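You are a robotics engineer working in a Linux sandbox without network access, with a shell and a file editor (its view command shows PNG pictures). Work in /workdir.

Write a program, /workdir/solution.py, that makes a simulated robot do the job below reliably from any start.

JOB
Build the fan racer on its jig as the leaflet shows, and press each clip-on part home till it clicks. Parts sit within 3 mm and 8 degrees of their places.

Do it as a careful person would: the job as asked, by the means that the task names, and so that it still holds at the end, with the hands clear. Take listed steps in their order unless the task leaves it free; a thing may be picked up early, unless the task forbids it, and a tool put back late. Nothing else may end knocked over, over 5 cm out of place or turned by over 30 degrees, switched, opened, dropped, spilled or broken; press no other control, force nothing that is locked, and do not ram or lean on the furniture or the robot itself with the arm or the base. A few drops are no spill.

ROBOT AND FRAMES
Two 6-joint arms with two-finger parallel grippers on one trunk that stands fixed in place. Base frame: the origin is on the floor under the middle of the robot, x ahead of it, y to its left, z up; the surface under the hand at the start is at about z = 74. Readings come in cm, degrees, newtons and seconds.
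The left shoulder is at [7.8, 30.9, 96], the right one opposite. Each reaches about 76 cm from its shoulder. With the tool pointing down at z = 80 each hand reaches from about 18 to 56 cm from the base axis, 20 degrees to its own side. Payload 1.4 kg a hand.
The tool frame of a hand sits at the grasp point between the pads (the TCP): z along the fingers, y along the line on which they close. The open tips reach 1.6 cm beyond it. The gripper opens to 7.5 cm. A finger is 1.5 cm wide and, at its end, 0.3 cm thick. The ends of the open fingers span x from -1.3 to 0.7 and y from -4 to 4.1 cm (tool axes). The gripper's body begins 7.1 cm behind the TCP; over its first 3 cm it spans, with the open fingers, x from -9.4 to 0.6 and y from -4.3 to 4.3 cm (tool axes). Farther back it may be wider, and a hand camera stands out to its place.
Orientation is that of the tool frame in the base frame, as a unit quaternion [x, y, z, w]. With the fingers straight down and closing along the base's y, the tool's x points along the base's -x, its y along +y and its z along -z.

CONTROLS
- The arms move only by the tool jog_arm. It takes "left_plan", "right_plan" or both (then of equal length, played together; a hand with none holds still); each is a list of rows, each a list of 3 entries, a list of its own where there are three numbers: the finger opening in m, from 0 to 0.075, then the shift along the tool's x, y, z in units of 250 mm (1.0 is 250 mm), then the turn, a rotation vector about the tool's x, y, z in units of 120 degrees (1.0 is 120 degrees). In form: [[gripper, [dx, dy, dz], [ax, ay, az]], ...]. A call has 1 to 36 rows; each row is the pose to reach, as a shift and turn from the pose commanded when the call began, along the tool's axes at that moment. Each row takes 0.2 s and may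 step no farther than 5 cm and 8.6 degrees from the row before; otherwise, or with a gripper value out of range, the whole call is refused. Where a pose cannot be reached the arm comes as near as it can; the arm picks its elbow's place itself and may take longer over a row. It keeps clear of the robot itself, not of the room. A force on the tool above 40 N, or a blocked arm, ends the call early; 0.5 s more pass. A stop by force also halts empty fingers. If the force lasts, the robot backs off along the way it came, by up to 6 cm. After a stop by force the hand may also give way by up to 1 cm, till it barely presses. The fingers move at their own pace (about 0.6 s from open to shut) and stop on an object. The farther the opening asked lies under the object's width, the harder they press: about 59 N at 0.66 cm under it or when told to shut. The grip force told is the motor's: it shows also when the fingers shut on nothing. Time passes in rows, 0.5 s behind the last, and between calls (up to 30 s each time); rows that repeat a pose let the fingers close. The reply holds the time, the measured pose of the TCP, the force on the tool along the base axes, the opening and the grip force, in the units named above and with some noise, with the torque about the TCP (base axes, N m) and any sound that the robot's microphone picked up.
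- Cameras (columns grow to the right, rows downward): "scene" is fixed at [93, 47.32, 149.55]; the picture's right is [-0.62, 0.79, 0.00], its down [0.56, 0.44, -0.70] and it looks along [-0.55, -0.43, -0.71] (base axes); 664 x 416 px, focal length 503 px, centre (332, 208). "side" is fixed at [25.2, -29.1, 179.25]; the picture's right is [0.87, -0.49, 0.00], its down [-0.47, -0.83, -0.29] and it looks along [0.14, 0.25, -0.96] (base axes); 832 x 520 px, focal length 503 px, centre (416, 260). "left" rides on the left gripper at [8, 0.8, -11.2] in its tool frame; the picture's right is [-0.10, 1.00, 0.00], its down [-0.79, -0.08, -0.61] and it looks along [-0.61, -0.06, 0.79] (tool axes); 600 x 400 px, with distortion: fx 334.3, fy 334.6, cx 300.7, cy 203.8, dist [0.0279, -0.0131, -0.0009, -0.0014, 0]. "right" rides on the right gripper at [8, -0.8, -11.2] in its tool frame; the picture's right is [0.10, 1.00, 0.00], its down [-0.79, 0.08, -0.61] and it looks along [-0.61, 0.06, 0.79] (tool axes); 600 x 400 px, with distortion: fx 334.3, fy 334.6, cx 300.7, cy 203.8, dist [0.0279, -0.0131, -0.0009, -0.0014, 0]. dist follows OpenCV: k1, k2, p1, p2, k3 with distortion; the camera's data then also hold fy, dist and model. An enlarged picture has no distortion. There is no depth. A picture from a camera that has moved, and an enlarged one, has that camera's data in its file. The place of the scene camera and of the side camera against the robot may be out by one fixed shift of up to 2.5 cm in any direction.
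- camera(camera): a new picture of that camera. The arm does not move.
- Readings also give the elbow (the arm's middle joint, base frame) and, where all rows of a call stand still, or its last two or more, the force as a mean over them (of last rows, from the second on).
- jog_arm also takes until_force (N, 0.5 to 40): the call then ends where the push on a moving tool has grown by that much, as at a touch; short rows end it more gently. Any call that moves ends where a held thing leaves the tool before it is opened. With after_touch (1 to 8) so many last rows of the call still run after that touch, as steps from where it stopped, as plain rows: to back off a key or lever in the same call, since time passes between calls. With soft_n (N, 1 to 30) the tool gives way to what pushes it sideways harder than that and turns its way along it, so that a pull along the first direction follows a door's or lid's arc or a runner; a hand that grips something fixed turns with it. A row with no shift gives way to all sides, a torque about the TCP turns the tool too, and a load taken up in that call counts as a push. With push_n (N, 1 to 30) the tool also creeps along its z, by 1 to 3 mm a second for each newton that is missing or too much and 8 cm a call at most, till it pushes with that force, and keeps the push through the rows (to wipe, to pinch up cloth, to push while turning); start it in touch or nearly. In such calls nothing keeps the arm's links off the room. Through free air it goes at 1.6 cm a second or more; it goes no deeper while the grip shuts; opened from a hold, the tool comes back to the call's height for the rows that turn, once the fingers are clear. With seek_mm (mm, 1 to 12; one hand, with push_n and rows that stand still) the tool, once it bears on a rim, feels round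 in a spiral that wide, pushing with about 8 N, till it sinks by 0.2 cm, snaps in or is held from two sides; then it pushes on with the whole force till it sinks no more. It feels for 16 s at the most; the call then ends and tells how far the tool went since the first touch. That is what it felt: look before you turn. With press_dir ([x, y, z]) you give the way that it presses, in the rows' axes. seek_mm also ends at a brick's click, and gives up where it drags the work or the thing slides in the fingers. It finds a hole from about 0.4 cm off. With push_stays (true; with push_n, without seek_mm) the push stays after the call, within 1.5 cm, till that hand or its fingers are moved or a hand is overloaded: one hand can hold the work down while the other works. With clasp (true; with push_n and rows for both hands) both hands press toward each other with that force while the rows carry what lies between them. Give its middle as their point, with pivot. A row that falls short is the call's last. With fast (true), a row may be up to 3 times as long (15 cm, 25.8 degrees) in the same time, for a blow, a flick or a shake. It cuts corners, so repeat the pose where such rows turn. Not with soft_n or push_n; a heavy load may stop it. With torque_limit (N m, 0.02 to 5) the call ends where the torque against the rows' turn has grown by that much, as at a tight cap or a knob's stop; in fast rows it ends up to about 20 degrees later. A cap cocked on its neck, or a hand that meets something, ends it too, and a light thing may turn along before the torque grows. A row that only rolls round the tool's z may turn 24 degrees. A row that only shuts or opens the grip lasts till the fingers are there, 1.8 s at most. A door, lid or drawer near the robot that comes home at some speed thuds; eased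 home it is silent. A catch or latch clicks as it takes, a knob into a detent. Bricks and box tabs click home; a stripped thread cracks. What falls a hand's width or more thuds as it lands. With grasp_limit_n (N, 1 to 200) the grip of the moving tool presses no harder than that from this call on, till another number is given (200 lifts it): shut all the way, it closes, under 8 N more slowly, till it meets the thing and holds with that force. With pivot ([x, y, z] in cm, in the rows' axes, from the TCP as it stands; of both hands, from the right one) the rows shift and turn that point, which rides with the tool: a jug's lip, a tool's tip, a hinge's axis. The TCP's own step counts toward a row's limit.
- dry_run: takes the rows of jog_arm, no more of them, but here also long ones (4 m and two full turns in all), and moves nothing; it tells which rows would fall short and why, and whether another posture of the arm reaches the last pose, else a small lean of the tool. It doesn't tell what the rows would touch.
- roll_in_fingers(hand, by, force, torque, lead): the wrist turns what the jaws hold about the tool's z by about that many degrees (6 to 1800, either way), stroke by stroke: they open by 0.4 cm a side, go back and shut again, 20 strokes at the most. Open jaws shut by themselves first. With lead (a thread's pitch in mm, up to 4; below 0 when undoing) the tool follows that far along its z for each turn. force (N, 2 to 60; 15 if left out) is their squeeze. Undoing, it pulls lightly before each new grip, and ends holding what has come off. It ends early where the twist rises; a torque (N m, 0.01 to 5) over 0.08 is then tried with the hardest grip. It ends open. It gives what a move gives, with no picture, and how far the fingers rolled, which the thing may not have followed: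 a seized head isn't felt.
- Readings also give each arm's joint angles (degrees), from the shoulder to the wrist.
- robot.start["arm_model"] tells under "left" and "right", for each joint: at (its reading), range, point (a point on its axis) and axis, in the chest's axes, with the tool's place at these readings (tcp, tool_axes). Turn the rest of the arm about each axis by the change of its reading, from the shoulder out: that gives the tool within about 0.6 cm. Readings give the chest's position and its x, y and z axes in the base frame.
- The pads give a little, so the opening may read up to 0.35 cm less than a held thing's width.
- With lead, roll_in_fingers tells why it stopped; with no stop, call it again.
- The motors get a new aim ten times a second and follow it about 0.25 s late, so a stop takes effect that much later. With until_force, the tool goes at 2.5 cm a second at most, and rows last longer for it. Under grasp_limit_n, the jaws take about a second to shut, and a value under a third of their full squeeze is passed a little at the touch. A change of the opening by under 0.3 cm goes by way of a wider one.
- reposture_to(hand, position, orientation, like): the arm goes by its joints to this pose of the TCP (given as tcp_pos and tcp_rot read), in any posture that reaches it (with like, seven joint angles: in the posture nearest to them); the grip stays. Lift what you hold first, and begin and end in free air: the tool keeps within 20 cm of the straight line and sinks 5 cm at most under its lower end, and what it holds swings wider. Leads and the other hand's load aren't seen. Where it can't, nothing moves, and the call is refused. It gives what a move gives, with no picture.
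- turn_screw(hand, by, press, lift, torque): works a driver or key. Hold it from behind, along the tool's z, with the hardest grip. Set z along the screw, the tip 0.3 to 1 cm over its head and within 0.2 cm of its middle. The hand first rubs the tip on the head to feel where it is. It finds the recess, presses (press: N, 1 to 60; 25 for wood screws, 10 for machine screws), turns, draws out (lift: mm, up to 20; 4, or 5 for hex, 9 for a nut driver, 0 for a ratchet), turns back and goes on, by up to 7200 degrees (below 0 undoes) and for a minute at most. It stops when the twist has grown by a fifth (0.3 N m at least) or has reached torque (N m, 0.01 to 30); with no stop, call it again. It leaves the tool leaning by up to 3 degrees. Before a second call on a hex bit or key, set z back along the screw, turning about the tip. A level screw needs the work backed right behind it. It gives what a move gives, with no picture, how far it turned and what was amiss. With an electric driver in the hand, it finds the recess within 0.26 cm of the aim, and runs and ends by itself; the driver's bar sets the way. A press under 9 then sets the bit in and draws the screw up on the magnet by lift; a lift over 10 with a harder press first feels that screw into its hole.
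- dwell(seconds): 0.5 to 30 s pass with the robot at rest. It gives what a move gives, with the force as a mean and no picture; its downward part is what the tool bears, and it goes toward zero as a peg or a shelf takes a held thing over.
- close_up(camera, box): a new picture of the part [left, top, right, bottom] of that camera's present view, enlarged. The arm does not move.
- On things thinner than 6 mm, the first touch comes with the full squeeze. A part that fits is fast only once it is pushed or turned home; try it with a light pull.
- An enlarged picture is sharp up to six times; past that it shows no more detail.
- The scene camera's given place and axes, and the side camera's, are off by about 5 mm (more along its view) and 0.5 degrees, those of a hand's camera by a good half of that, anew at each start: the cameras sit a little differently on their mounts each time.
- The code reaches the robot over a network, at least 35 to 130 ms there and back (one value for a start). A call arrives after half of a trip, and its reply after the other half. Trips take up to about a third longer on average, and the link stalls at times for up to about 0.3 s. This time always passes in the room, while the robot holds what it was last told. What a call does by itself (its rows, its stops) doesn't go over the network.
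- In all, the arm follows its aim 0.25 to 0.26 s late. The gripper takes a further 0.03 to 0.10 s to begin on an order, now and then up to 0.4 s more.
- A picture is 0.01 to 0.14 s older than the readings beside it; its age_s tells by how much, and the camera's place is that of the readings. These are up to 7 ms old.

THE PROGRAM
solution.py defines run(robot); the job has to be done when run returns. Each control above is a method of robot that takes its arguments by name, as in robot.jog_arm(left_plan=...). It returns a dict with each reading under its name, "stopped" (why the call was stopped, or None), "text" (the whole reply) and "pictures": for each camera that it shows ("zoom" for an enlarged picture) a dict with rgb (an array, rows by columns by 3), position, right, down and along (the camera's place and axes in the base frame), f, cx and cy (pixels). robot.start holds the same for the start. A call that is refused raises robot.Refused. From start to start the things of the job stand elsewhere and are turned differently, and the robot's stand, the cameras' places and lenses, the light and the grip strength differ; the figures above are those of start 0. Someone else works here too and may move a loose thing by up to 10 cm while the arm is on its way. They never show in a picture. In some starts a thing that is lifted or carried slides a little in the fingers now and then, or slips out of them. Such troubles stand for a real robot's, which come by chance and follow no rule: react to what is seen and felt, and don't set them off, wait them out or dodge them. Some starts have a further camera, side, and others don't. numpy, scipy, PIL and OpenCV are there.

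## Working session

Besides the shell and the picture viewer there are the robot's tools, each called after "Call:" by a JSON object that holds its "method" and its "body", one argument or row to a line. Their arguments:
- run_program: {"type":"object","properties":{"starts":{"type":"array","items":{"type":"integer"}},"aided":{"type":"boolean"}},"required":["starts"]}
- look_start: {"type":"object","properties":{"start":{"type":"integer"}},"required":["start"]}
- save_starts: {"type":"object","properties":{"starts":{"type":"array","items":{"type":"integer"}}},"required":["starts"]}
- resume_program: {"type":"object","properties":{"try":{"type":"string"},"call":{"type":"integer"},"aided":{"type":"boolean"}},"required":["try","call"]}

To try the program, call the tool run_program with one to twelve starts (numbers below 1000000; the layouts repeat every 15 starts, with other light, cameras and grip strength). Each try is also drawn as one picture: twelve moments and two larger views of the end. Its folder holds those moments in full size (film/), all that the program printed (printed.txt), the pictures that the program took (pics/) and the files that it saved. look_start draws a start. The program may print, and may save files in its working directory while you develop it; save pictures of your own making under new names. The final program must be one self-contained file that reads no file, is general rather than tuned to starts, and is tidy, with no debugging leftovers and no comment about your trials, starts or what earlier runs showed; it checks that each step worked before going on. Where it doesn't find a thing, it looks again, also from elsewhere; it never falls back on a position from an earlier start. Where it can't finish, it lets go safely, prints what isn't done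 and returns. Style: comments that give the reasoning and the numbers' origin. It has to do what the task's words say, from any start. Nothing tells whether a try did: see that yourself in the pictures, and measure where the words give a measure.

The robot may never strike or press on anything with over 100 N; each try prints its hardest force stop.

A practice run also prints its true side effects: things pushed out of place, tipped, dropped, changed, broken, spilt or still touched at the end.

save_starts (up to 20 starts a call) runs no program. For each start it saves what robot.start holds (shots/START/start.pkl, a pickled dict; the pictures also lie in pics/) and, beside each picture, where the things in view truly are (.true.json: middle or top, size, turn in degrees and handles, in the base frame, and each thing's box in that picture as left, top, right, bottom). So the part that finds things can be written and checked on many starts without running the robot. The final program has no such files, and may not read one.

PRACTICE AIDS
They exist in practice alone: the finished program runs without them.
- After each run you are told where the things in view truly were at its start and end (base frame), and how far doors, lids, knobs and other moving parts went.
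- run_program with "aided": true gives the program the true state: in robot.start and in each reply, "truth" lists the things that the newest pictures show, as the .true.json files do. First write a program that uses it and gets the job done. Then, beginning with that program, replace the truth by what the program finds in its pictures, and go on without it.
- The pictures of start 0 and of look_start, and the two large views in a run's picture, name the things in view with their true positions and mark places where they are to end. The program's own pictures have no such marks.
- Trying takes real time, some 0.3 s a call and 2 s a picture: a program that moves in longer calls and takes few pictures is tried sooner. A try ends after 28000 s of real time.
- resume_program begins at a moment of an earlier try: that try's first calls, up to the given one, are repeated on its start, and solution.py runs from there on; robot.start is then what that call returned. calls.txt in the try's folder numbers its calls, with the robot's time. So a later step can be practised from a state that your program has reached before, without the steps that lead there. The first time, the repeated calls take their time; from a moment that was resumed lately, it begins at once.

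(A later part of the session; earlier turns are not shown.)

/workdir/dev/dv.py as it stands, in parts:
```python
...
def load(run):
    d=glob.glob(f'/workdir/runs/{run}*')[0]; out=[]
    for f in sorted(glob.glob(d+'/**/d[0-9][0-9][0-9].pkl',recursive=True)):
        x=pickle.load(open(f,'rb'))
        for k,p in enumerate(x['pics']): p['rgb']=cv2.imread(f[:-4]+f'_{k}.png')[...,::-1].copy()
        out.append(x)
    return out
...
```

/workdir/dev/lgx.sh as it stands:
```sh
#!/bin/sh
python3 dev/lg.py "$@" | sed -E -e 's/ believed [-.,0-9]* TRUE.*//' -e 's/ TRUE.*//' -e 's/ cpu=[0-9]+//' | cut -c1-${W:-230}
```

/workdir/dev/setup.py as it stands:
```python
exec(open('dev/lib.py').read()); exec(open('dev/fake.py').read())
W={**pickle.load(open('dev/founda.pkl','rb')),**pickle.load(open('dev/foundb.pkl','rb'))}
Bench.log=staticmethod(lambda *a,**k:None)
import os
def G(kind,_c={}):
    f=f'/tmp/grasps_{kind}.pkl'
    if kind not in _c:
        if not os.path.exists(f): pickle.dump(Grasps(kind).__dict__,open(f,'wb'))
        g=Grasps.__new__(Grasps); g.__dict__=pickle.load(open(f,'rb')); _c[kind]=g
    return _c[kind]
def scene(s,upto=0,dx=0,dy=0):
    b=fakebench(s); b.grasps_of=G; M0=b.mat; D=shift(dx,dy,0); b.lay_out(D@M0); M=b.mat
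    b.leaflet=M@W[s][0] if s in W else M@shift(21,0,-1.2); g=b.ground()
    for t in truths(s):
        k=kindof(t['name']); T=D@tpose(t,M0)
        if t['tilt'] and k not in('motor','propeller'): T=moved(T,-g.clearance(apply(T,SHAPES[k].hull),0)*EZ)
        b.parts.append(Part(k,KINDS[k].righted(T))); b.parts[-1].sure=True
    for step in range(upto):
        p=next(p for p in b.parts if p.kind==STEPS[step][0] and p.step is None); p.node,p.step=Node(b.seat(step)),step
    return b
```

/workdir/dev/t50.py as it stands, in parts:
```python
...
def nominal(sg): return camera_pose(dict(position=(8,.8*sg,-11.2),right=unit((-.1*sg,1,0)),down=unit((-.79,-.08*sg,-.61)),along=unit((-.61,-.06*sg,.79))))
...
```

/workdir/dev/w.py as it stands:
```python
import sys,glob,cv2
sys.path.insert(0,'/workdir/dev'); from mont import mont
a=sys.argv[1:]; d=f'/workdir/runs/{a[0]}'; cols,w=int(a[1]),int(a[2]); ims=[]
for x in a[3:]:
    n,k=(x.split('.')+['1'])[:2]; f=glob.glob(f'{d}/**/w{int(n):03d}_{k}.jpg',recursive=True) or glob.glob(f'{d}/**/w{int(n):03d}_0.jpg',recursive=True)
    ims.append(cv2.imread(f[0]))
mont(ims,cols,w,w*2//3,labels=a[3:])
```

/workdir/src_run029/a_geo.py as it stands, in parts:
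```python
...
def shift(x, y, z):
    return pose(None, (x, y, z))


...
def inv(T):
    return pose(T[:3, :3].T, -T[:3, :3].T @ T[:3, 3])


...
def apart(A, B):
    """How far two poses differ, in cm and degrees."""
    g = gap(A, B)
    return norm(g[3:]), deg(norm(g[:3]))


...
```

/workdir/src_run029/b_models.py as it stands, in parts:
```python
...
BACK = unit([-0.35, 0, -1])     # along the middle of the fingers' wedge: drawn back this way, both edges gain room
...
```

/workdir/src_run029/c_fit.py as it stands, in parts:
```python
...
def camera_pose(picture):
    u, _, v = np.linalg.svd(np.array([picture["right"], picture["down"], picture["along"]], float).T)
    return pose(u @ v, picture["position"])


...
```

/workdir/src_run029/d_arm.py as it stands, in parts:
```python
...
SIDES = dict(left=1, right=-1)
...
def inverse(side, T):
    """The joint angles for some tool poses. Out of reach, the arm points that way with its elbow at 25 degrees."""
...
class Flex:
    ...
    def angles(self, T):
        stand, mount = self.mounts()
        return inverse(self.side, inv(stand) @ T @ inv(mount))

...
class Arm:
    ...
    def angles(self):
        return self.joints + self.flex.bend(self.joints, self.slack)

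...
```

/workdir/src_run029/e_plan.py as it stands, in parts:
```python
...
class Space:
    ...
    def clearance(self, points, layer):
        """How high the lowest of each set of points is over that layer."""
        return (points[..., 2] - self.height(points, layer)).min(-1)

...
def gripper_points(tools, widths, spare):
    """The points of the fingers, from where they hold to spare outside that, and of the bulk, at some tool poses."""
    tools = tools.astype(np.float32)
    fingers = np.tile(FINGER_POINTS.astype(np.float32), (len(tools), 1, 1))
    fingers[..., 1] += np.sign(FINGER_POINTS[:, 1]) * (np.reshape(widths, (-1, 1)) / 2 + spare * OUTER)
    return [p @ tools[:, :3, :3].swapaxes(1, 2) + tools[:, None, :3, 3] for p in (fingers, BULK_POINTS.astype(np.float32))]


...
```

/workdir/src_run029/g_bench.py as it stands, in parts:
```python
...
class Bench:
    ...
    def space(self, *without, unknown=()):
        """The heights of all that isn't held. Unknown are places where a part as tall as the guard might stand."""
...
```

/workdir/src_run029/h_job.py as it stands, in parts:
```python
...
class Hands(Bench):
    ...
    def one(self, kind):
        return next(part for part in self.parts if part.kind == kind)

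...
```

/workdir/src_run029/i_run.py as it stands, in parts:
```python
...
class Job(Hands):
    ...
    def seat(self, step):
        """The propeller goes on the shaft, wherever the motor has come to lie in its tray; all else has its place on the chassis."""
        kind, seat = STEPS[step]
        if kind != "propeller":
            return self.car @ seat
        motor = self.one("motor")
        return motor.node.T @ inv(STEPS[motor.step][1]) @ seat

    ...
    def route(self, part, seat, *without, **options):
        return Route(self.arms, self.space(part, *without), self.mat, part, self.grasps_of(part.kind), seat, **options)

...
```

```bash
cd /workdir; cat dev/lgy.sh; for s in 33 40 41 42 44 30 39 43; do echo "== $s"; sed -n '/^STEP 13/,/^STEP 14/p' runs/029_start$s/log.txt | grep -v "^ TRUE" | sed -n '6,14p' | grep -A3 "touch clamp" | head -5 | cut -c1-700; done
```

```text
#!/bin/sh
# compact log: RUN from to max
W=${W:-200} dev/lgx.sh "$@" | grep -v '^ inspect.*2 views sup \.[3-9]' | grep -v '^ *$' | sed -E 's/ g[0-9.]*\/[0-9]* g/ g/; s/ in hand [^ ]* / ih /; s/ accept (\S+ \S+) .*/ accept \1/; s/ open \S+ jump / jump /'
== 33
 h0.35 touch clamp left 2.7 at [-0.1  0.   3. ] z [ 0.5  0.5 -0.6] -0.01,0.02,-0.01 -0.16,0.02,-0.33 <pop jog_arm t=1265.8> 0.13,0.30,0.28 holds [ 0.4 -1.  -0.1] 214
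  in [0. 0.] h0.41 h0.38 (-0.04,0.40) h0.38 (-0.07,0.25) h0.36 (-0.24,0.00) h0.38 (-0.06,0.22) F0:-0.04,0.14,0.22 <snap jog_arm t=1324.3> F3:-0.05,0.18,0.04 HOME 219
 open +1.06 jump 0.01,0.02,-0.03 helper -0.02,0.11,-0.04 [0.3 0.6 0.5] end 0.59 accept 0.08 1.2 -0.6,0.3,-1.0° 0.01,-0.03,-0.07 220
 touch pylon left 7.4 at [-2.1  1.7  4. ] z [ 0.5  0.5 -0.6] 0.01,-0.01,0.01 <snap jog_arm t=1349.2> F3:0.03,-0.15,-0.17 222
== 40
 h0.36 touch clamp left 2.1 at [-0.1 -0.   3. ] z [ 0.6  0.2 -0.8] 0.07,-0.11,-0.01 -0.02,-0.17,-0.20 -0.18,-0.31,-0.44 holds [ 0.7 -0.2 13. ] 210
  in [0. 0.] h0.38 h0.38 (0.04,-0.09) h0.38 (-0.04,-0.23) h0.37 (-0.03,-0.03) F0:0.39,-0.07,0.77 <snap jog_arm t=1260.0> F3:0.12,0.08,0.22 HOME 214
== 41
 h0.29 touch clamp left 2.9 at [ 0. -0.  3.] z [ 0.6  0.6 -0.5] -0.06,-0.10,-0.07 -0.17,-0.18,-0.39 <pop jog_arm t=1237.4> -0.05,-0.15,-0.16 holds [-1.5  0.9  0.6] 201
  in [0. 0.] h0.33 h0.35 (-0.02,-0.06) F0:-0.13,0.00,0.23 <snap, snap jog_arm t=1251.1> F3:-0.22,-0.02,0.05 HOME 203
 open +1.05 jump 0.01,0.03,-0.01 helper -0.06,-0.14,-0.15 [-2.3  1.4  0.4] end 0.52 accept 0.07 2.9 -1.3,-1.6,-2.0° 0.04,-0.02,-0.06 204
STEP 14 fin t=1255 cpu=146
== 42
== 44
 h0.45 touch clamp left 2.3 at [0.1 0.  3. ] z [ 0.6  0.2 -0.8] -0.02,-0.01,-0.07 -0.11,-0.10,-0.34 <pop jog_arm t=1104.8> -0.26,-0.27,-0.76 holds [ 1.8 -1.4 13.1] 189
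  in [0. 0.] h0.41 h0.38 (-0.15,-0.22) h0.41 (-0.04,-0.04) <snap jog_arm t=1128.9> F0:0.12,0.01,0.26 HOME 192
 open +0.20 jump -0.13,-0.01,0.23 helper -0.27,-0.29,-0.81 [ 0.2 -0.4 13.2] end 0.57 accept 0.09 4.5 -1.3,-4.0,1.5° -0.07,-0.04,0.03 193
 touch pylon left 7.4 at [-1.8  1.7  4. ] z [ 0.6  0.6 -0.5] <snap jog_arm t=1151.2> 0.02,-0.11,-0.06 195
== 30
 h0.29 touch clamp left 2.1 at [-0.1 -0.   3. ] z [ 0.6  0.2 -0.8] -0.14,0.32,0.23 -0.26,0.13,-0.37 <pop jog_arm t=1231.6> -0.38,-0.00,-0.78 holds [-4.4  2.1 13.7] 194
  in [0. 0.] h0.35 h0.31 (0.02,-0.00) F0:0.09,-0.03,0.37 <snap jog_arm t=1247.9> F3:0.14,0.10,0.24 HOME 196
 open +0.21 jump 0.01,0.06,-0.02 helper -0.40,0.08,-0.78 [-2.3  1.1 13.7] end 0.46 accept 0.09 2.7 -0.3,-2.6,-0.2° -0.04,-0.03,0.07 197
 touch jumper right 0.5 at [-0.1 -0.   2. ] z [-0.1  0.5 -0.9] 0.06,-0.05,0.01 F3:-0.02,-0.13,-0.21 F6:-0.02,-0.18,-0.40 199
== 39
 h0.43 touch clamp left 2.1 at [-0.1  0.   3. ] z [ 0.6  0.3 -0.8] 0.16,0.20,0.28 <pop jog_arm t=1371.2> -0.02,0.10,-0.29 0.34,0.21,0.16 holds [0.  0.1 0.2] 219
  in [0. 0.] h0.43 h0.42 (-0.22,-0.13) h0.42 (-0.42,-0.23) h0.42 (-0.11,-0.00) h0.42 (-0.07,0.00) <snap jog_arm t=1427.7> F0:0.03,-0.04,0.45 HOME 224
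 open +1.04 jump -0.12,0.09,0.12 helper 0.18,0.17,-0.02 [-0.9  0.6  0.6] end 0.52 accept 0.24 2.7 0.1,-1.4,2.3° 0.03,-0.09,0.22 225
 touch pylon right 7.8 at [-1.6 -1.8  4. ] z [ 0.  0. -1.] 0.13,-0.28,-0.08 F3:0.21,-0.29,-0.40 <pop jog_arm t=1457.0> F6:0.41,-0.49,-1.53 227
 touch clamp right 0.2 at [0. 0. 3.] z [-0.2  0.1 -1. ] 0.12,-0.22,-0.07 F3:0.11,-0.30,-0.12 F6:0.16,-0.38,-0.25 229
== 43
 h0.37 touch clamp left 2.1 at [0.1 0.  3. ] z [ 0.6  0.2 -0.8] -0.03,-0.05,-0.13 <pop jog_arm t=1260.8> -0.11,-0.07,-0.39 0.29,0.35,0.09 holds [-0.3  0.5 -0.6] 224
  in [0. 0.] h0.36 h0.38 (0.26,0.09) h0.38 (0.28,0.08) h0.37 (0.27,0.03) h0.35 (0.34,-0.15) F0:0.11,-0.10,0.54 F3:0.13,-0.19,0.56 <pop jog_arm t=1321.5> F6:0.16,-0.31,0.39 F10:0.23,-0.72,-0.16 miss 229
  in [-0.05  0.05] h0.34 h0.34 (0.08,0.36) h0.36 (0.28,0.13) h0.37 (0.20,-0.16) h0.34 (0.24,-0.33) F0:0.10,-0.24,0.25 F3:0.16,-0.16,0.25 F6:0.19,-0.28,-0.02 F10:0.13,-0.68,-0.47 miss 234
  in [0.05 0.1 ] h0.34 h0.36 (0.05,0.05) F0:0.36,-0.13,0.41 F3:0.39,-0.17,0.38 F6:0.35,-0.35,0.19 F10:0.37,-0.68,-0.31 miss 236
```

```bash
cd /workdir; grep -n "SLID" runs/029_*/log.txt | sed -E 's/.*start([0-9]+).log.txt:[0-9]+:/\1 /' | grep -oE "^[0-9]+|h[0-9.]+ SLID [^ ]+ [^ ]+ [^ ]+ [0-9]+" | tr '\n' ';' | sed 's/;\([0-9][0-9]\);/\n\1 /g'; echo; W=400 dev/lgy.sh 029_start35 8 10 14;  W=400 dev/lgy.sh 029_start39 8 10 14
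```

```text
33;h0.76 SLID 0.14 -2.0,-2.6,-0.2° 0.63,0.28,-0.05 228
35 h0.44 SLID 0.21 27.2,5.5,0.0° 0.23,-0.76,-0.52 174
36 h0.26 SLID 0.16 -0.7,0.0,-0.1° -0.01,0.04,0.45 172
36 h0.24 SLID 0.19 12.2,-0.3,-0.8° -0.02,-0.45,-0.64 184
38 h0.28 SLID 0.25 -1.4,0.7,-0.2° -0.00,0.03,0.21 278
39 h0.48 SLID 0.44 -10.1,-0.0,-0.0° -0.02,0.19,0.15 46
39 h0.51 SLID 0.48 -5.9,-0.0,-0.1° 0.01,0.22,-0.02 49
39 h0.50 SLID 0.45 -5.6,-0.0,0.0° 0.00,0.15,0.00 51
39 h0.55 SLID 0.46 -5.4,-0.0,0.1° 0.01,0.19,-0.08 53
39 h0.42 SLID 0.24 -8.7,-0.0,-0.2° -0.00,0.22,-0.09 54
39 h0.34 SLID 0.27 -9.2,-0.0,0.0° 0.01,0.23,-0.28 55
39 h0.41 SLID 0.35 -3.8,-0.0,0.2° -0.00,0.08,-0.16 56
39 h0.42 SLID 0.19 25.8,0.1,0.0° -0.01,-0.41,-0.66 157
39 h0.54 SLID 0.11 0.7,-1.4,-0.4° -0.13,0.43,-0.09 241
42 h0.51 SLID 0.08 -4.3,0.7,0.3° 0.00,0.12,0.80 127;
STEP 8 lamp t=640
 take left cost 10.7 w 1.50/3.8 weak 3.2 tilt 10 [.66 .06 2] [.59 .07 2] g1.35/56 off .14 sup .48 ih .02,-.14,.01 127
 (noslid .39>.52 .15 6) in (noslid .27>.47 .45 20) h.27 (noslid .32>.37 .09 4) (.07,0) <snap> F0:-.08,.01,.03 HOME 130
 jump -.06,-.04,.19 end .47 accept .21 6.0
STEP 9 lamp t=691
 take left cost 27.2 w 1.50/3.8 weak 5.7 tilt 19 [.51 .03 2] [0 .03 2] TR lamp doesn't lie as it did 135
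 take left cost 34.0 w 1.50/3.8 weak 9.6 tilt 24 [.55 .10 3] [0 .10 3] TR lamp doesn't lie as it did 139
 take left cost 31.1 w 1.50/3.8 weak 8.1 tilt 23 [.30 .02 0] [0 .02 0] TR lamp doesn't lie as it did 143
STEP 8 lamp t=962
 take left cost 8.5 w 1.50/3.8 weak 3.3 tilt 7 [.52 .05 1] [.50 .05 1] g1.37/52 off .07 sup .44 ih .01,-.10,.05 153
 in (noslid .26>.39 .75 29) h.26 (noslid .28>.64 .69 26) h.28 (.02,-.09) SLID .19 25.8,.1,.0° -.01,-.41,-.66 157
 (-.07,-.02) <snap> F0:-.09,.02,.70 HOME 157
 jump -.03,.21,.18 end .33 accept .12 1.3
STEP 9 lamp t=1021
 take left cost 8.1 w 1.50/3.8 weak 3.4 tilt 1 [.48 .05 1] [.52 .05 1] g1.31/59 off .11 sup .49 ih .02,.03,.16 163
 in (.03,.04) <snap> F0:.06,-.04,.11 HOME 166
 jump .02,.06,.15 end .36 accept .24 3.5
STEP 10 pylon t=1071
```

```bash
cd /workdir; W=300 dev/lgy.sh 029_start36 2 4 14; cat dev/replay.py; grep -h "inspect keeper" runs/029_*/log.txt | cut -c1-100
```

```text
STEP 2 keeper t=221
 take left cost 13.4 w 2.79/5.1 weak 5.4 tilt 30 [.78 .05 0] [.78 .05 0] g2.69/56 off .05 sup .71 ih .01,.06,.02 45
 in (.12,.08) (-.18,.08) (.09,-.01) F0:-.01,.04,.12 <snap> F3:.02,.09,.07 HOME 50
 jump .02,.03,-.02 end .81 accept .06 .8
STEP 3 keeper t=291
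 inspect keeper 6 views sup .49 margin 0 at [-1.1 37.7  .4] tilt 32 57
 take left cost 10.7 w 2.79/5.1 weak 1.7 tilt 23 [.76 .09 1] [.76 .14 1] g2.74/56 off .03 sup .62 ih -.03,-.09,.01 60
 jump -.01,.02,-.03 set down at [-11.   7.   0.] tilt 0 sup .74 .0,-.0,.1° -.12,.10,0 62
 take right cost 4.6 w 2.79/5.1 weak 1.7 tilt 12 [.67 .02 0] [.65 .01 0] g2.74/57 off .15 sup .53 ih -.02,-.08,.10 65
 in (-.02,-.05) F0:-.07,.06,.62 F3:-.08,.09,.69 F6:-.09,.11,.72 miss 68
  in [ .05 -.05] (.04,-.04) F0:.03,.06,.60 F3:.01,.08,.66 F6:.01,.10,.69 miss 70
  in [-.1  -.15] (.06,-.05) F0:-.08,-.09,.64 F3:-.10,-.08,.71 F6:-.10,-.06,.76 miss 72
exec(open('dev/setup.py').read())
def run_views(run,first,last,s):
    """locked whole views number first..last (in order of taking)"""
    f=f'/tmp/rv_{run}_{first}_{last}.pkl'; M=matpose(s); fixed=[Thing(MAT_SHAPE,M,lines=MAT_LINES),Thing(CHASSIS_SHAPE,M@CHASSIS_ON_MAT)]
    files=[x for x in sorted(glob.glob(f'runs/{run}/pics/*_zoom.json'),key=lambda x:int(x.split('/')[-1].split('_')[0]))]
    out=[]; poses=pickle.load(open(f,'rb')) if os.path.exists(f) else {}
    for x in files[first-1:last]:
        d=json.load(open(x)); d['rgb']=cv2.imread(x[:-4]+'png')[...,::-1].copy(); T=camera_pose(d); side='left' if T[1,3]>0 else 'right'; sg=SIDES[side]
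        e=camera_pose(dict(position=(8,.8*sg,-11.2),right=unit((-.1*sg,1,0)),down=unit((-.79,-.08*sg,-.61)),along=unit((-.61,-.06*sg,.79))))
        v=View(d,Node(T if poses.get(x) is None else poses[x],1.2,4),np.zeros(3),(hand_model(.6),inv(e))); v.tint=mat_tint(v,fixed)
        if x not in poses:
            align_roughly(v,fixed,rng); v.tint=mat_tint(v,fixed); fit=Fit([v],fixed,(1.2,.7,.4,.2,.12)); poses[x]=v.eye.T
            if fit.support(printed=True)[0]<.25: poses[x]=None
        if poses[x] is None: continue
        v.eye=Node(poses[x]); v.tint=mat_tint(v,fixed); out.append(v)
    pickle.dump({k:p for k,p in poses.items()},open(f,'wb'))
    return out,fixed,M
 inspect keeper 2 views sup 0.68 margin 0.08 at [-14.5  27.9   0.7] tilt 0 41
 inspect keeper 2 views sup 0.70 margin 0.10 at [-11.4   5.2   0.7] tilt 1 51
 inspect keeper 2 views sup 0.76 margin 0.05 at [-12.1  29.1   0.8] tilt 1 42
 inspect keeper 2 views sup 0.64 margin 0.06 at [-3.7  1.4  0.7] tilt 0 51
 inspect keeper 3 views sup 0.53 margin 0.06 at [-14.1  -1.7   0.7] tilt 0 45
 inspect keeper 2 views sup 0.76 margin 0.09 at [-6.  21.4  0.7] tilt 1 57
 inspect keeper 5 views sup 0.58 margin 0.05 at [-16.7  10.7   0.4] tilt 31 45
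 inspect keeper 2 views sup 0.58 margin 0.07 at [-17.6  17.1   0.1] tilt 28 54
 inspect keeper 2 views sup 0.76 margin 0.06 at [-10.3  26.2   0.7] tilt 1 61
 inspect keeper 2 views sup 0.73 margin 0.05 at [ 0.5 18.9  0.7] tilt 0 42
 inspect keeper 6 views sup 0.49 margin 0.00 at [-1.1 37.7  0.4] tilt 32 57
 inspect keeper 6 views sup 0.49 margin 0.02 at [-11.3   6.7   1. ] tilt 10 233
 inspect keeper 2 views sup 0.74 margin 0.06 at [-12.8  14.5   0.7] tilt 1 41
 inspect keeper 2 views sup 0.47 margin 0.06 at [-6.3 38.7  0.2] tilt 19 50
 inspect keeper 2 views sup 0.52 margin 0.05 at [13.9 -7.4  0.7] tilt 0 79
 inspect keeper 6 views sup 0.38 margin 0.02 at [-17.6  36.4   0.2] tilt 21 93
 inspect keeper 2 views sup 0.82 margin 0.08 at [-5.9 24.9  0.7] tilt 0 42
 inspect keeper 2 views sup 0.69 margin 0.05 at [-13.6  -2.3   0.7] tilt 0 54
 inspect keeper 2 views sup 0.71 margin 0.05 at [-14.6  20.9   0.7] tilt 1 54
 inspect keeper 2 views sup 0.68 margin 0.10 at [14.6 17.   0.7] tilt 0 63
 inspect keeper 2 views sup 0.61 margin 0.08 at [-14.4  32.2   0.7] tilt 1 40
 inspect keeper 2 views sup 0.75 margin 0.06 at [ 0.2 35.7  0.7] tilt 1 49
 inspect keeper 2 views sup 0.65 margin 0.07 at [-9.4 34.3  0.8] tilt 0 43
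 inspect keeper 3 views sup 0.56 margin 0.07 at [11.6 10.8  0.7] tilt 1 56
 inspect keeper 2 views sup 0.62 margin 0.05 at [-1.6 34.3  0.8] tilt 0 43
 inspect keeper 6 views sup 0.54 margin 0.03 at [-17.1   2.4   0.2] tilt 32 56
```

```bash
cd /workdir; sed -n '/^STEP 5/,/^STEP 6/p' runs/029_start30/log.txt | cut -c1-500 | head -12; grep -h "inspect" runs/029_*/log.txt | grep -E "margin 0.0[0-3]" | cut -c1-90; sed -n '/^STEP 5/,/^STEP 6/p' runs/029_start43/log.txt | cut -c1-400 | head -14; sed -n '/^STEP 11/,/^STEP 12/p' runs/029_start42/log.txt | cut -c1-400 | head -14
```

```text
STEP 5 jumper t=391 cpu=37
 inspect jumper 2 views sup 0.67 margin 0.19 at [-0.8  4.2  1. ] tilt 1 76
 take right cost 8.2 w 2.60/3.2 weak 1.8 tilt 30 [0.72 0.02 1] [0.64 0.02 1] g2.59/10 g2.52/56 off 0.08 sup 0.48 in hand 0.2,-1.8,0.1° 0.04,-0.00,-0.00 79
   (unlocked 0.09/173 0.03/88 doubt 1.0) 80
 h0.44  in [0. 0.] h0.43 h0.44 (-0.07,0.46) h0.43 (-0.03,0.22) h0.51 (0.01,0.16) h0.36 (-0.09,0.32) F0:0.13,-0.16,0.69 <snap jog_arm t=455.7> F3:0.24,-0.46,0.02 HOME 85
 open +1.21 jump -0.04,-0.08,0.04 TROUBLE the arm was stopped: stopped in row 7 (right hand): the force on the tool passed its limit at 40 N (the readings are from after the stop); the commanded pose is now the measured one 85
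 TROUBLE the arm was stopped: stopped in row 12 (right hand): the arm was blocked; the commanded pose is now the measured one 85
 inspect jumper 2 views sup 0.56 margin 0.30 at [4.5 0.7 2.4] tilt 2 87
 accept 0.06 2.5 2.0,1.2,-0.9° -0.02,0.05,0.01 87
 TRUE | jump -1.18,1.48,1.00 t0 y-90.0
STEP 6 strap t=474 cpu=47
 inspect keeper 6 views sup 0.49 margin 0.00 at [-1.1 37.7  0.4] tilt 32 57
 inspect keeper 6 views sup 0.49 margin 0.02 at [-11.3   6.7   1. ] tilt 10 233
 inspect pylon 4 views sup 0.03 margin 0.01 at [ 4.6 -1.3  5.2] tilt 91 312
 inspect keeper 6 views sup 0.38 margin 0.02 at [-17.6  36.4   0.2] tilt 21 93
 inspect pylon 6 views sup 0.33 margin 0.01 at [ 19.7 -24.1   0.5] tilt 74 162
 inspect keeper 6 views sup 0.54 margin 0.03 at [-17.1   2.4   0.2] tilt 32 56
STEP 5 jumper t=413 cpu=40
 inspect jumper 2 views sup 0.73 margin 0.18 at [-14.2  19.7   1. ] tilt 0 78
 take right cost 4.6 w 2.60/4.9 weak 1.6 tilt 12 [0.85 0.01 1] [0.81 0.02 0] g2.58/11 g2.54/58 off 0.07 sup 0.46 in hand 1.0,0.3,-0.7° -0.11,0.09,0.17 81
 h0.58  in [0. 0.] h0.61 h0.70 (0.00,-0.09) h0.48 (0.09,-0.06) h0.46 (0.10,-0.06) h0.68 (0.02,-0.13) F0:0.04,-0.10,0.61 F3:0.09,-0.15,0.63 F6:0.05,-0.09,0.58 miss 87
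  in [-0.05  0.05] h0.64 h0.62 (0.12,0.01) h0.69 (-0.03,-0.12) h0.66 (0.14,-0.08) h0.67 (0.01,-0.07) F0:-0.04,-0.10,0.65 F3:-0.02,-0.11,0.70 F6:-0.06,-0.11,0.71 miss 92
  in [0.1 0.1] h0.69 h0.52 (0.16,-0.03) h0.44 (0.09,-0.10) h0.49 (0.12,-0.13) h0.64 (0.04,-0.13) F0:0.16,-0.10,0.67 F3:0.18,-0.15,0.72 F6:0.13,-0.12,0.64 miss 97
  in [-0.2   0.05] h0.60 h0.61 (0.05,-0.07) F0:-0.12,-0.08,0.65 F3:-0.10,-0.18,0.64 F6:-0.18,-0.14,0.66 miss 99
  in [0.   0.25] h0.64 h0.64 (0.20,0.00) h0.69 (0.11,-0.13) h0.68 (0.16,-0.28) h0.64 (0.02,-0.02) F0:-0.04,0.29,0.66 F3:0.04,0.18,0.55 F6:0.01,0.16,0.49 F10:-0.05,0.24,0.54 miss 104
  in [0.25 0.05] h0.44 h0.48 (0.07,-0.01) F0:0.07,0.15,0.67 F3:0.05,0.04,0.66 F6:0.02,0.08,0.67 miss 106
 h0.78 open +1.21 jump -0.01,-0.03,-0.01 set down at [ -5. -10.   0.] tilt 0 sup 0.86 0.1,-0.0,0.6° -0.26,-0.14,0.03 108
 take right cost 5.3 w 2.60/4.9 weak 1.9 tilt 30 [0.86 0.00 0] [0.84 0.02 0] g2.58/12 g2.52/56 off 0.18 sup 0.59 in hand -0.6,0.7,0.0° -0.09,0.02,0.08 111
 h0.73  in [0. 0.] h0.74 h0.56 (0.16,-0.05) h0.61 (0.06,-0.02) <snap jog_arm t=669.8> F0:-0.10,0.05,0.00 HOME 115
 open +1.21 jump 0.14,0.15,0.17 end 0.59 accept 0.05 0.5 -0.4,0.3,-0.1° -0.04,-0.02,0.01 116
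 TRUE | jump 0.32,-0.02,1.00 t0 y-91.0
STEP 11 motor t=686 cpu=89
 inspect motor 2 views sup 0.53 margin 0.16 at [ 10.  -30.8   1.4] tilt 0 138
 take right cost 11.7 w 2.76/5.1 weak 3.5 tilt 30 [0.37 0.03 1] [0.43 0.04 0] g2.69/12 g2.63/54 off 0.08 sup 0.47 in hand -0.1,0.3,0.3° -0.08,0.02,-0.08 141
 h0.62  in [0. 0.] h0.56 h0.62 (-0.02,0.01) F0:0.12,-0.29,0.56 F3:0.15,-0.33,0.62 F6:0.22,-0.36,0.67 miss 144
  in [0. 0.] h0.56 h0.61 (-0.03,0.08) F0:0.05,-0.23,0.57 F3:0.11,-0.28,0.61 F6:0.17,-0.30,0.65 miss 146
  in [-0.05  0.1 ] h0.55 h0.60 (0.03,-0.05) F0:0.09,-0.22,0.67 F3:0.15,-0.27,0.68 F6:0.22,-0.28,0.68 miss 148
  in [0.15 0.1 ] h0.59 h0.59 (0.11,-0.10) h0.59 (0.11,-0.12) h0.58 (0.02,-0.08) F0:0.24,-0.17,0.62 F3:0.33,-0.22,0.65 F6:0.36,-0.26,0.67 miss 152
  in [-0.2  -0.05] h0.57 h0.55 (0.07,-0.04) F0:-0.11,-0.17,0.07 snug 0.11,-0.22,-0.06 HOME 154
 open +1.21 jump 0.03,-0.03,-0.03 end 0.42 accept 0.19 0.5 -0.1,0.4,-0.3° -0.08,-0.17,-0.01 155
 gauge 0.42 -0.8,0.4,-0.4° -0.06,-0.17,0.00 159
 TRUE | moto 6.02,1.78,4.40 t90 y-180.0 | pylo 5.62,1.98,2.00 t0 y-90.0
STEP 12 clamp t=853 cpu=109
```

```bash
cd /workdir; grep -n "BACK\b" src/a_geo.py src/b_models.py; sed -n '/^FINGER/,/^def fingers_model/p' src/b_models.py; sed -n '/^def fingers_model/,/^$/p' src/b_models.py; ls runs/029_start30 | grep -v "^w" ; grep -n "stopped" runs/029_start30/calls.txt | head; sed -n 1,3p runs/029_start30/calls.txt | cut -c1-300
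```

```text
src/b_models.py:180:BACK = unit([-0.35, 0, -1])     # along the middle of the fingers' wedge: drawn back this way, both edges gain room
FINGER = np.array([(TIP, -0.58, 0.01, 0.31), (-1.08, -3.0, 0.09, 0.78), (-5, -6.7, 0.45, 2.38), (-7.2, -9.4, 0.6, 2.9)])
BACK = unit([-0.35, 0, -1])     # along the middle of the fingers' wedge: drawn back this way, both edges gain room


def fingers_model(opening, paint, grown=0.0):
def fingers_model(opening, paint, grown=0.0):
    r = 0.06
    sections = [[(x, opening / 2 + y, min(z, TIP - r)) for x in (back + r, 0.6 - r) for y in (inner + r, outer - r)]
                for z, back, inner, outer in FINGER]
    return Shape(Piece(np.vstack(sections[k:k + 2]) * (1, s, 1), paint, r + grown, trust=k < 2, smooth=True) for s in BOTH for k in range(3))
calls.txt
film
film.png
log.txt
pics
printed.txt
solution.py
1 1.2 s reposture_to
2 3.6 s jog_arm
3 3.7 s close_up
```

```bash
cd /workdir; cat > dev/t51.py <<'EOF'
exec(open('dev/t50.py').read().split("if __name__")[0])
run=sys.argv[1]; t0,t1=map(float,sys.argv[2:4])
calls={int(l.split()[0]):(float(l.split()[1]),l.split()[3]) for l in open(f'runs/{run}/calls.txt')}
print([(k,v) for k,v in calls.items() if t1-14<v[0]<t1])
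files=sorted(glob.glob(f'runs/{run}/pics/*_zoom.json'),key=lambda x:int(x.split('/')[-1].split('_')[0]))
cu=[k for k,v in calls.items() if v[1]=='close_up']
for k,x in zip(cu,files):
    if t0<calls[k][0]<t1:
        d=json.load(open(x)); T=camera_pose(d)
        for side in sys.argv[4:5]:
            tool=T@inv(nominal(SIDES[side]))
            print(k,calls[k][0],x.split('/')[-1],tool[:3,3].round(1),tool[:3,2].round(2),inverse(side,tool).round())
EOF
python3 dev/t51.py 029_start30 405 466 right
```

```text
[(345, (452.6, 'jog_arm')), (346, (452.6, 'close_up')), (347, (452.8, 'close_up')), (348, (454.7, 'jog_arm')), (349, (455.7, 'jog_arm')), (350, (456.9, 'jog_arm')), (351, (457.8, 'jog_arm')), (352, (460.2, 'jog_arm')), (353, (461.0, 'reposture_to')), (354, (463.0, 'jog_arm'))]
305 410.5 344_zoom.json [48.4  3.9 85. ] [ 0.19  0.54 -0.82] [ 35.  47.  72.  32.  19. -35.]
306 410.6 345_zoom.json [48.4  3.9 85. ] [ 0.19  0.54 -0.82] [ 35.  47.  72.  32.  19. -35.]
308 412.6 347_zoom.json [48.5  4.9 80.9] [ 0.17  0.55 -0.82] [ 36.  52.  72.  26.  20. -34.]
309 412.8 348_zoom.json [48.5  4.9 80.9] [ 0.17  0.55 -0.82] [ 36.  52.  72.  26.  20. -34.]
315 419.6 354_zoom.json [48.9  5.1 78.5] [ 0.18  0.54 -0.82] [ 36.  55.  73.  23.  19. -34.]
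316 419.8 355_zoom.json [48.9  5.1 78.5] [ 0.18  0.54 -0.82] [ 36.  55.  73.  23.  19. -34.]
319 424.1 358_zoom.json [55.4  1.8 84.8] [ 0.1   0.55 -0.83] [ 29.  66.  35.  56.  26. -58.]
320 424.8 359_zoom.json [54.6  1.5 84. ] [ 0.06  0.54 -0.84] [ 29.  67.  35.  57.  26. -58.]
322 426.8 361_zoom.json [54.5  1.5 80.4] [ 0.06  0.53 -0.85] [ 29.  69.  39.  52.  26. -57.]
323 427.3 362_zoom.json [54.5  1.5 80.4] [ 0.06  0.53 -0.85] [ 29.  69.  39.  52.  26. -57.]
331 438.5 371_zoom.json [54.7  1.5 80.5] [ 0.05  0.53 -0.85] [ 29.  71.  35.  55.  26. -57.]
332 438.6 372_zoom.json [54.7  1.5 80.5] [ 0.05  0.53 -0.85] [ 29.  71.  35.  55.  26. -57.]
338 446.5 378_zoom.json [54.9  1.5 80.5] [ 0.07  0.53 -0.84] [ 29.  69.  38.  52.  26. -57.]
339 446.7 379_zoom.json [54.9  1.5 80.5] [ 0.07  0.53 -0.84] [ 29.  69.  38.  52.  26. -57.]
341 447.9 381_zoom.json [55.1  1.3 80.7] [ 0.07  0.53 -0.84] [ 29.  70.  37.  53.  26. -57.]
342 448.1 382_zoom.json [55.2  1.4 80.7] [ 0.07  0.53 -0.84] [ 29.  70.  37.  53.  26. -57.]
346 452.6 387_zoom.json [55.2  1.3 80.6] [ 0.06  0.53 -0.85] [ 29.  71.  33.  55.  26. -57.]
347 452.8 388_zoom.json [55.2  1.3 80.6] [ 0.06  0.53 -0.85] [ 29.  71.  33.  55.  26. -57.]
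```

```bash
cd /workdir; cat dev/setup.py | head -40; grep -n "^AXLES\|^WHEEL\|^TIP\|^MAT_HALF" src/*.py; sed -n '/wheels=/,/keeper=/p' src/b_models.py | head; cat > dev/t52.py <<'EOF'
exec(open('dev/setup.py').read())
exec(open('dev/t50.py').read().split("if __name__")[0].split('\n',1)[1])
d=json.load(open('runs/029_start30/pics/388_zoom.json')); tool=camera_pose(d)@inv(nominal(-1))
print(tool.round(2))
EOF
python3 dev/t52.py
```

```text
exec(open('dev/lib.py').read()); exec(open('dev/fake.py').read())
W={**pickle.load(open('dev/founda.pkl','rb')),**pickle.load(open('dev/foundb.pkl','rb'))}
Bench.log=staticmethod(lambda *a,**k:None)
import os
def G(kind,_c={}):
    f=f'/tmp/grasps_{kind}.pkl'
    if kind not in _c:
        if not os.path.exists(f): pickle.dump(Grasps(kind).__dict__,open(f,'wb'))
        g=Grasps.__new__(Grasps); g.__dict__=pickle.load(open(f,'rb')); _c[kind]=g
    return _c[kind]
def scene(s,upto=0,dx=0,dy=0):
    b=fakebench(s); b.grasps_of=G; M0=b.mat; D=shift(dx,dy,0); b.lay_out(D@M0); M=b.mat
    b.leaflet=M@W[s][0] if s in W else M@shift(21,0,-1.2); g=b.ground()
    for t in truths(s):
        k=kindof(t['name']); T=D@tpose(t,M0)
        if t['tilt'] and k not in('motor','propeller'): T=moved(T,-g.clearance(apply(T,SHAPES[k].hull),0)*EZ)
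        b.parts.append(Part(k,KINDS[k].righted(T))); b.parts[-1].sure=True
    for step in range(upto):
        p=next(p for p in b.parts if p.kind==STEPS[step][0] and p.step is None); p.node,p.step=Node(b.seat(step)),step
    return b
src/b_models.py:26:MAT_HALF = np.array([15.95, 36.9])
src/b_models.py:27:AXLES = (-9.0, 2.0)
src/b_models.py:28:WHEEL, MOTOR_RADIUS, GUARD_MIDDLE = 1.86, 1.38, 4.39
src/b_models.py:178:TIP = 1.6
    wheels=wheels_model(), keeper=keeper_model(), battery=battery_model(), bumper=bumper_model(), lamp=lamp_model(),
    jumper=jumper_model(), strap=bridge(0.8, 2.41, 2.15, 1.46, 1.8, BLACK), pylon=pylon_model(), motor=motor_model(),
    clamp=bridge(0.9, 2.1, 2.97, 1.76, 2.67, BLUE), propeller=propeller_model(), guard=guard_model(), fin=fin_model()).items()}
# To the fingers, the motor's two tabs are one broad stub.
FELT_SHAPES = dict(SHAPES, motor=Shape(motor_model() + [lathe([(-2.48, 1.1), (-1.885, 1.1)], 0, (0, 0, 0), BRASS)]))
MAT_SHAPE, CHASSIS_SHAPE = Shape(mat_model()), Shape(chassis_model())
# The leaflet is an A3 sheet that leans back by 1 in 2. Its origin is the middle of its foot.
LEAFLET_SHAPE = Shape([prism([(0, 0), (13.4, 26.8), (14, 0)], 1, (-21, 21), ROOM, trust=0)])
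MAT_LINES = np.array([[(x, -36, 0), (x, 36, 0)] for x in range(-15, 16, 5)] + [[(-15, y, 0), (15, y, 0)] for y in range(-35, 36, 5)], float)
CHASSIS_ON_MAT = shift(4.52, 0.02, PLATE_Z - MAT_Z) @ turn(EZ, -90)
[[ 0.03 -1.    0.06 55.18]
 [-0.85  0.01  0.53  1.3 ]
 [-0.53 -0.07 -0.85 80.59]
 [ 0.    0.    0.    1.  ]]
```

```bash
cd /workdir; sed -n '/^def wheels_model/,/^$/p' src/b_models.py; cat > dev/t52.py <<'EOF'
exec(open('dev/setup.py').read())
exec(open('dev/t50.py').read().split("if __name__")[0].split('\n',1)[1])
b=scene(0,5); part=b.one('jumper'); seat=b.seat(5); sp=b.space(part)
r=b.route(part,seat); print(r.start)
cost,arm,n=r.start
goal,at=r.goal(arm,r.grasps.tool[n],n); tool=goal@r.grasps.tool[n]; print(at,(inv(b.car)@tool).round(2), arm.flex.angles(tool).round())
for op in (2.9,3.5,4.2,5.0):
    tools=np.array([tool@shift(*k*BACK) for k in (0,1,2,3,4.5)])
    f,bk=gripper_points(tools,op,0)
    print(op,[sp.clearance(f,l).round(2) for l in (0,1,3)],sp.clearance(bk,0).round(1))
EOF
python3 dev/t52.py; python3 dev/w.py 029_start30 3 600 85 86 87
```

```text
def wheels_model():
    """Its origin is the middle of the axle."""
    tyres = [lathe([(s * 2.61, WHEEL), (s * 3.47, WHEEL)], 1, (0, 0, 0), BLACK, 24) for s in BOTH]
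    return tyres + [lathe([(-2.61, 0.15), (2.61, 0.15)], 1, (0, 0, 0), STEEL, 10)]

(np.float64(9.685887397925228), <__main__.Arm object at 0x7f1e67f43110>, np.int64(9586))
True [[ 0.74  0.   -0.67  0.02]
 [ 0.   -1.    0.    0.  ]
 [-0.67 -0.   -0.74  2.41]
 [ 0.    0.    0.    1.  ]] [ 24.  68.  47.  45.  38. -59.]
2.9 [array([0.8 , 1.67, 2.61, 3.43, 4.14], dtype=float32), array([0.5 , 1.27, 2.14, 3.11, 3.9 ], dtype=float32), array([0.1 , 0.84, 1.59, 1.92, 3.3 ], dtype=float32)] [4.3 5.2 6.3 7.2 9.8]
3.5 [array([0.36, 1.07, 1.88, 2.75, 4.14], dtype=float32), array([0.22, 0.85, 1.58, 2.42, 3.82], dtype=float32), array([-0.03,  0.59,  1.21,  1.91,  3.16], dtype=float32)] [4.3 5.2 6.3 7.2 9.8]
4.2 [array([0.34, 0.84, 1.32, 1.95, 3.13], dtype=float32), array([0.16, 0.68, 1.19, 1.81, 2.88], dtype=float32), array([-0.14,  0.34,  0.91,  1.55,  2.56], dtype=float32)] [4.3 5.2 6.3 7.2 9.8]
5.0 [array([0.34, 0.84, 1.32, 1.77, 2.74], dtype=float32), array([0.16, 0.68, 1.16, 1.59, 2.64], dtype=float32), array([-0.14,  0.34,  0.79,  1.32,  2.43], dtype=float32)] [4.3 5.2 6.3 7.2 9.8]
```

View /workdir/dev/v.png

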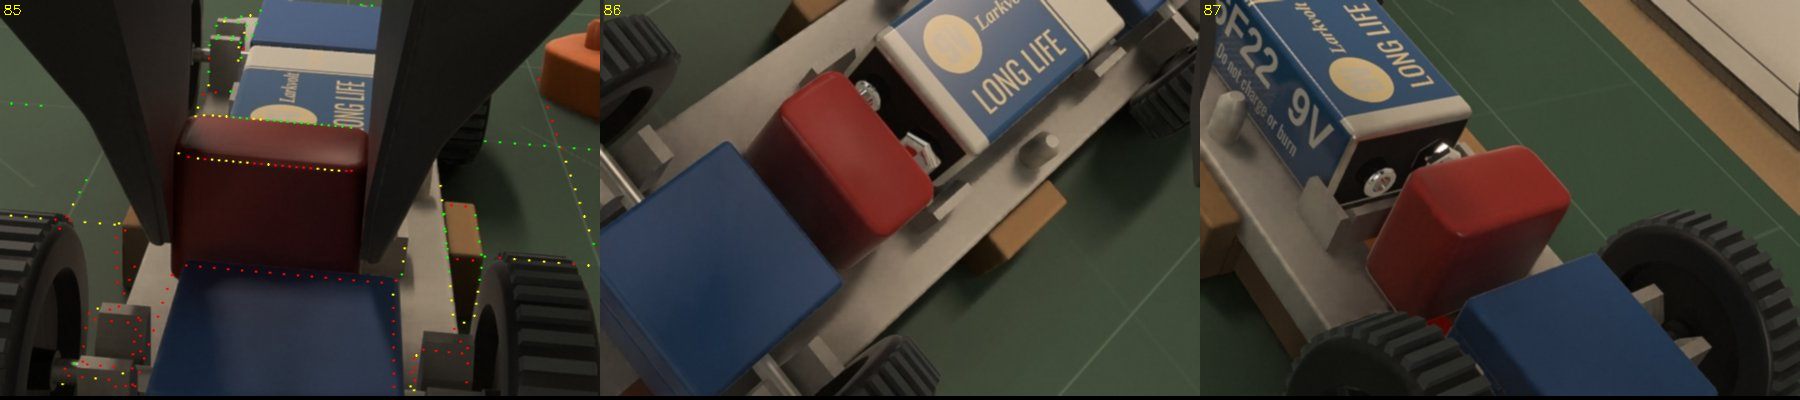

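```bash
cd /workdir; python3 dev/w.py 029_start30 3 620 80.0 81.0 82.0 83.0 84.0 85.0; grep -c unlocked runs/029_*/log.txt; grep -h unlocked runs/029_*/log.txt | cut -c1-80 | head -40
```

```text
runs/029_start30/log.txt:5
runs/029_start33/log.txt:0
runs/029_start34/log.txt:0
runs/029_start35/log.txt:1
runs/029_start36/log.txt:0
runs/029_start38/log.txt:0
runs/029_start39/log.txt:0
runs/029_start40/log.txt:0
runs/029_start41/log.txt:1
runs/029_start42/log.txt:0
runs/029_start43/log.txt:1
runs/029_start44/log.txt:1
   (unlocked 0.09/173 0.03/88 doubt 1.0) 80
 take right cost 10.3 w 4.20/6.5 weak 1.9 tilt 42   (unlocked 0.99/5 0.00/0 doub
   (unlocked 0.00/0 0.00/0 doubt 0.9) 204
 [0.77 0.46 6]   (unlocked 0.00/0 0.00/0 doubt 0.9) 205
 [0.79 0.28 6] g3.24/14 g3.17/56 off 0.09   (unlocked 0.00/0 0.00/0 doubt 0.9) 2
 take left cost 5.4 w 5.78/7.5 weak 2.4 tilt 5   (unlocked 1.00/1 0.00/0 doubt 0
 take right cost 6.5 w 4.52/6.8 weak 1.6 tilt 24   (unlocked 0.87/13 0.00/0 doub
   (unlocked 0.10/196 0.01/61 doubt 0.9) 191
 take right cost 11.2 w 4.52/6.8 weak 1.4 tilt 37   (unlocked 0.91/10 0.00/0 dou
```

View /workdir/dev/v.png

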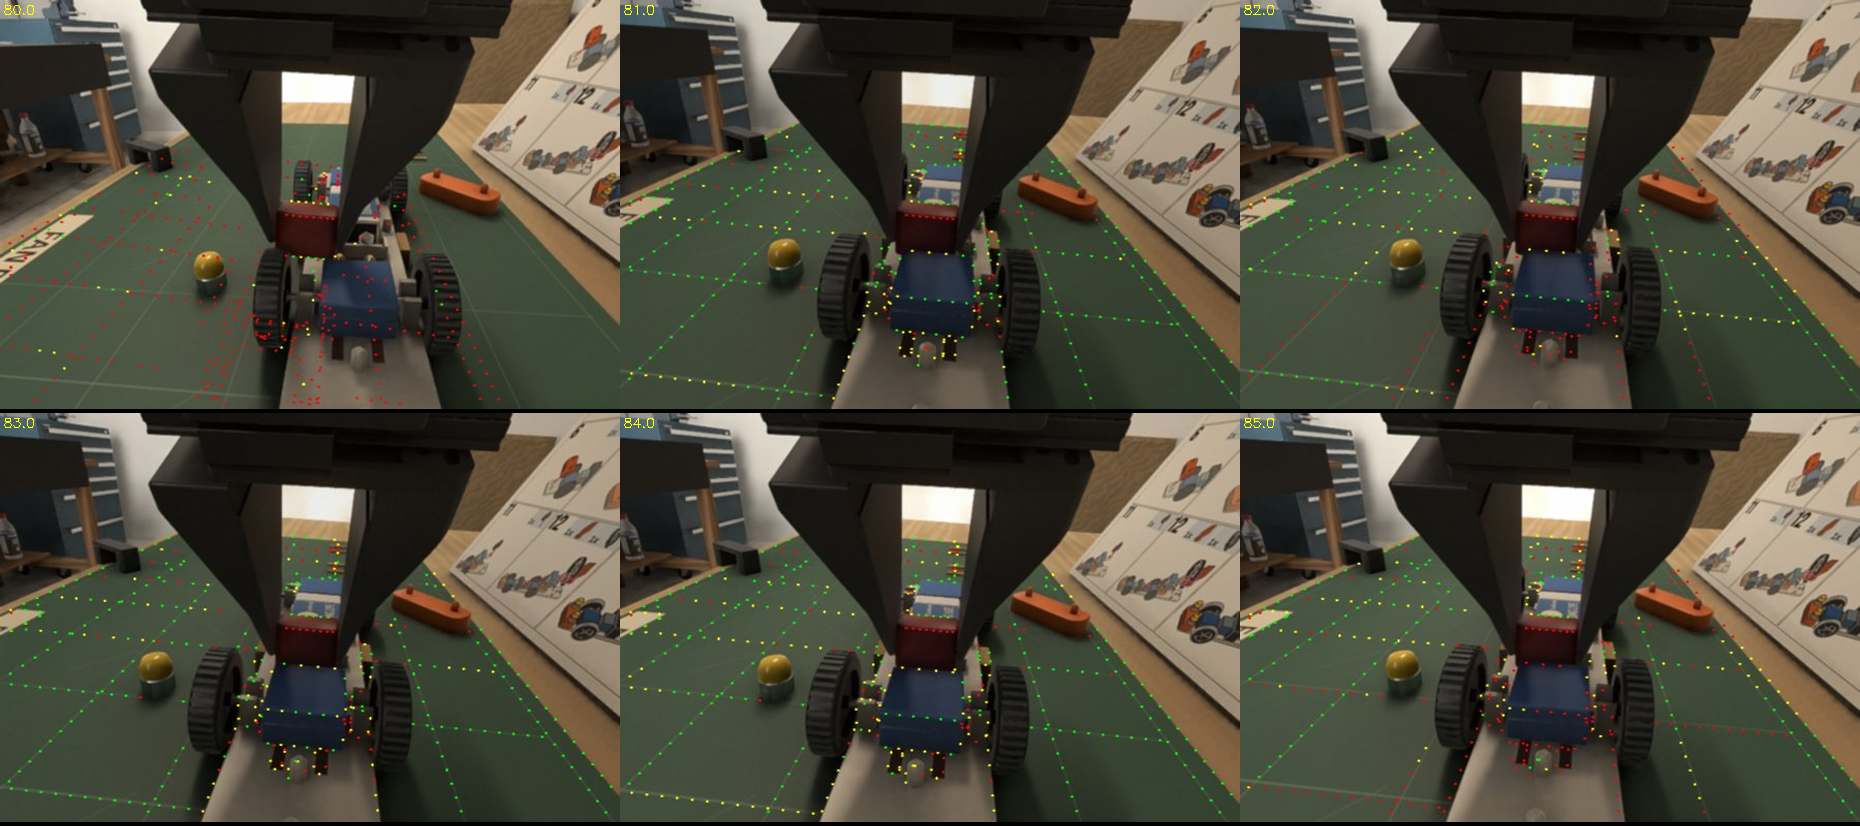

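```bash
cd /workdir; cat > dev/t53.py <<'EOF'
exec(open('dev/t50.py').read().split("if __name__")[0])
allv=[]
for run in sorted(glob.glob('runs/029_*')):
    calls={int(l.split()[0]):(float(l.split()[1]),l.split()[3]) for l in open(f'{run}/calls.txt')}
    files=sorted(glob.glob(f'{run}/pics/*_zoom.json'),key=lambda x:int(x.split('/')[-1].split('_')[0]))
    cu=[k for k,v in calls.items() if v[1]=='close_up']
    P={k:camera_pose(json.load(open(x))) for k,x in zip(cu,files)}
    d=[]
    for k in P:
        if k+1 in P:
            side='left' if P[k][1,3]>0 else 'right'
            a,b=(P[j]@inv(nominal(SIDES[side])) for j in (k,k+1))
            d.append((apart(a,b)[0],calls[k+1][0]-calls[k][0],inverse(side,a)[2]))
    d=np.array(d); allv.append(d); print(run,len(d),np.percentile(d[:,0],[50,75,90,97,100]).round(3))
d=np.vstack(allv)
for lo,hi in((0,38),(38,45),(45,55),(55,70),(70,200)):
    m=(d[:,2]>=lo)&(d[:,2]<hi); print(lo,hi,m.sum(),np.percentile(d[m,0],[50,75,90,97,100]).round(3))
EOF
python3 dev/t53.py
```

```text
runs/029_start30 195 [0.001 0.012 0.032 0.064 1.214]
runs/029_start33 229 [0.002 0.011 0.026 0.058 0.219]
runs/029_start34 116 [0.001 0.01  0.012 0.019 0.083]
runs/029_start35 184 [0.001 0.014 0.031 0.059 0.124]
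runs/029_start36 221 [0.001 0.011 0.018 0.051 0.135]
runs/029_start38 257 [0.002 0.011 0.027 0.069 0.162]
runs/029_start39 224 [0.002 0.011 0.027 0.053 0.162]
runs/029_start40 199 [0.002 0.014 0.025 0.061 0.145]
runs/029_start41 197 [0.002 0.011 0.02  0.042 0.254]
runs/029_start42 185 [0.002 0.013 0.023 0.062 0.151]
runs/029_start43 218 [0.009 0.015 0.035 0.079 1.031]
runs/029_start44 181 [0.002 0.015 0.03  0.079 0.368]
0 38 91 [0.01  0.021 0.046 0.142 1.214]
38 45 100 [0.01  0.014 0.029 0.069 0.219]
45 55 245 [0.01  0.014 0.032 0.06  0.197]
55 70 529 [0.01  0.015 0.038 0.091 1.031]
70 200 1441 [0.001 0.01  0.019 0.051 0.162]
```

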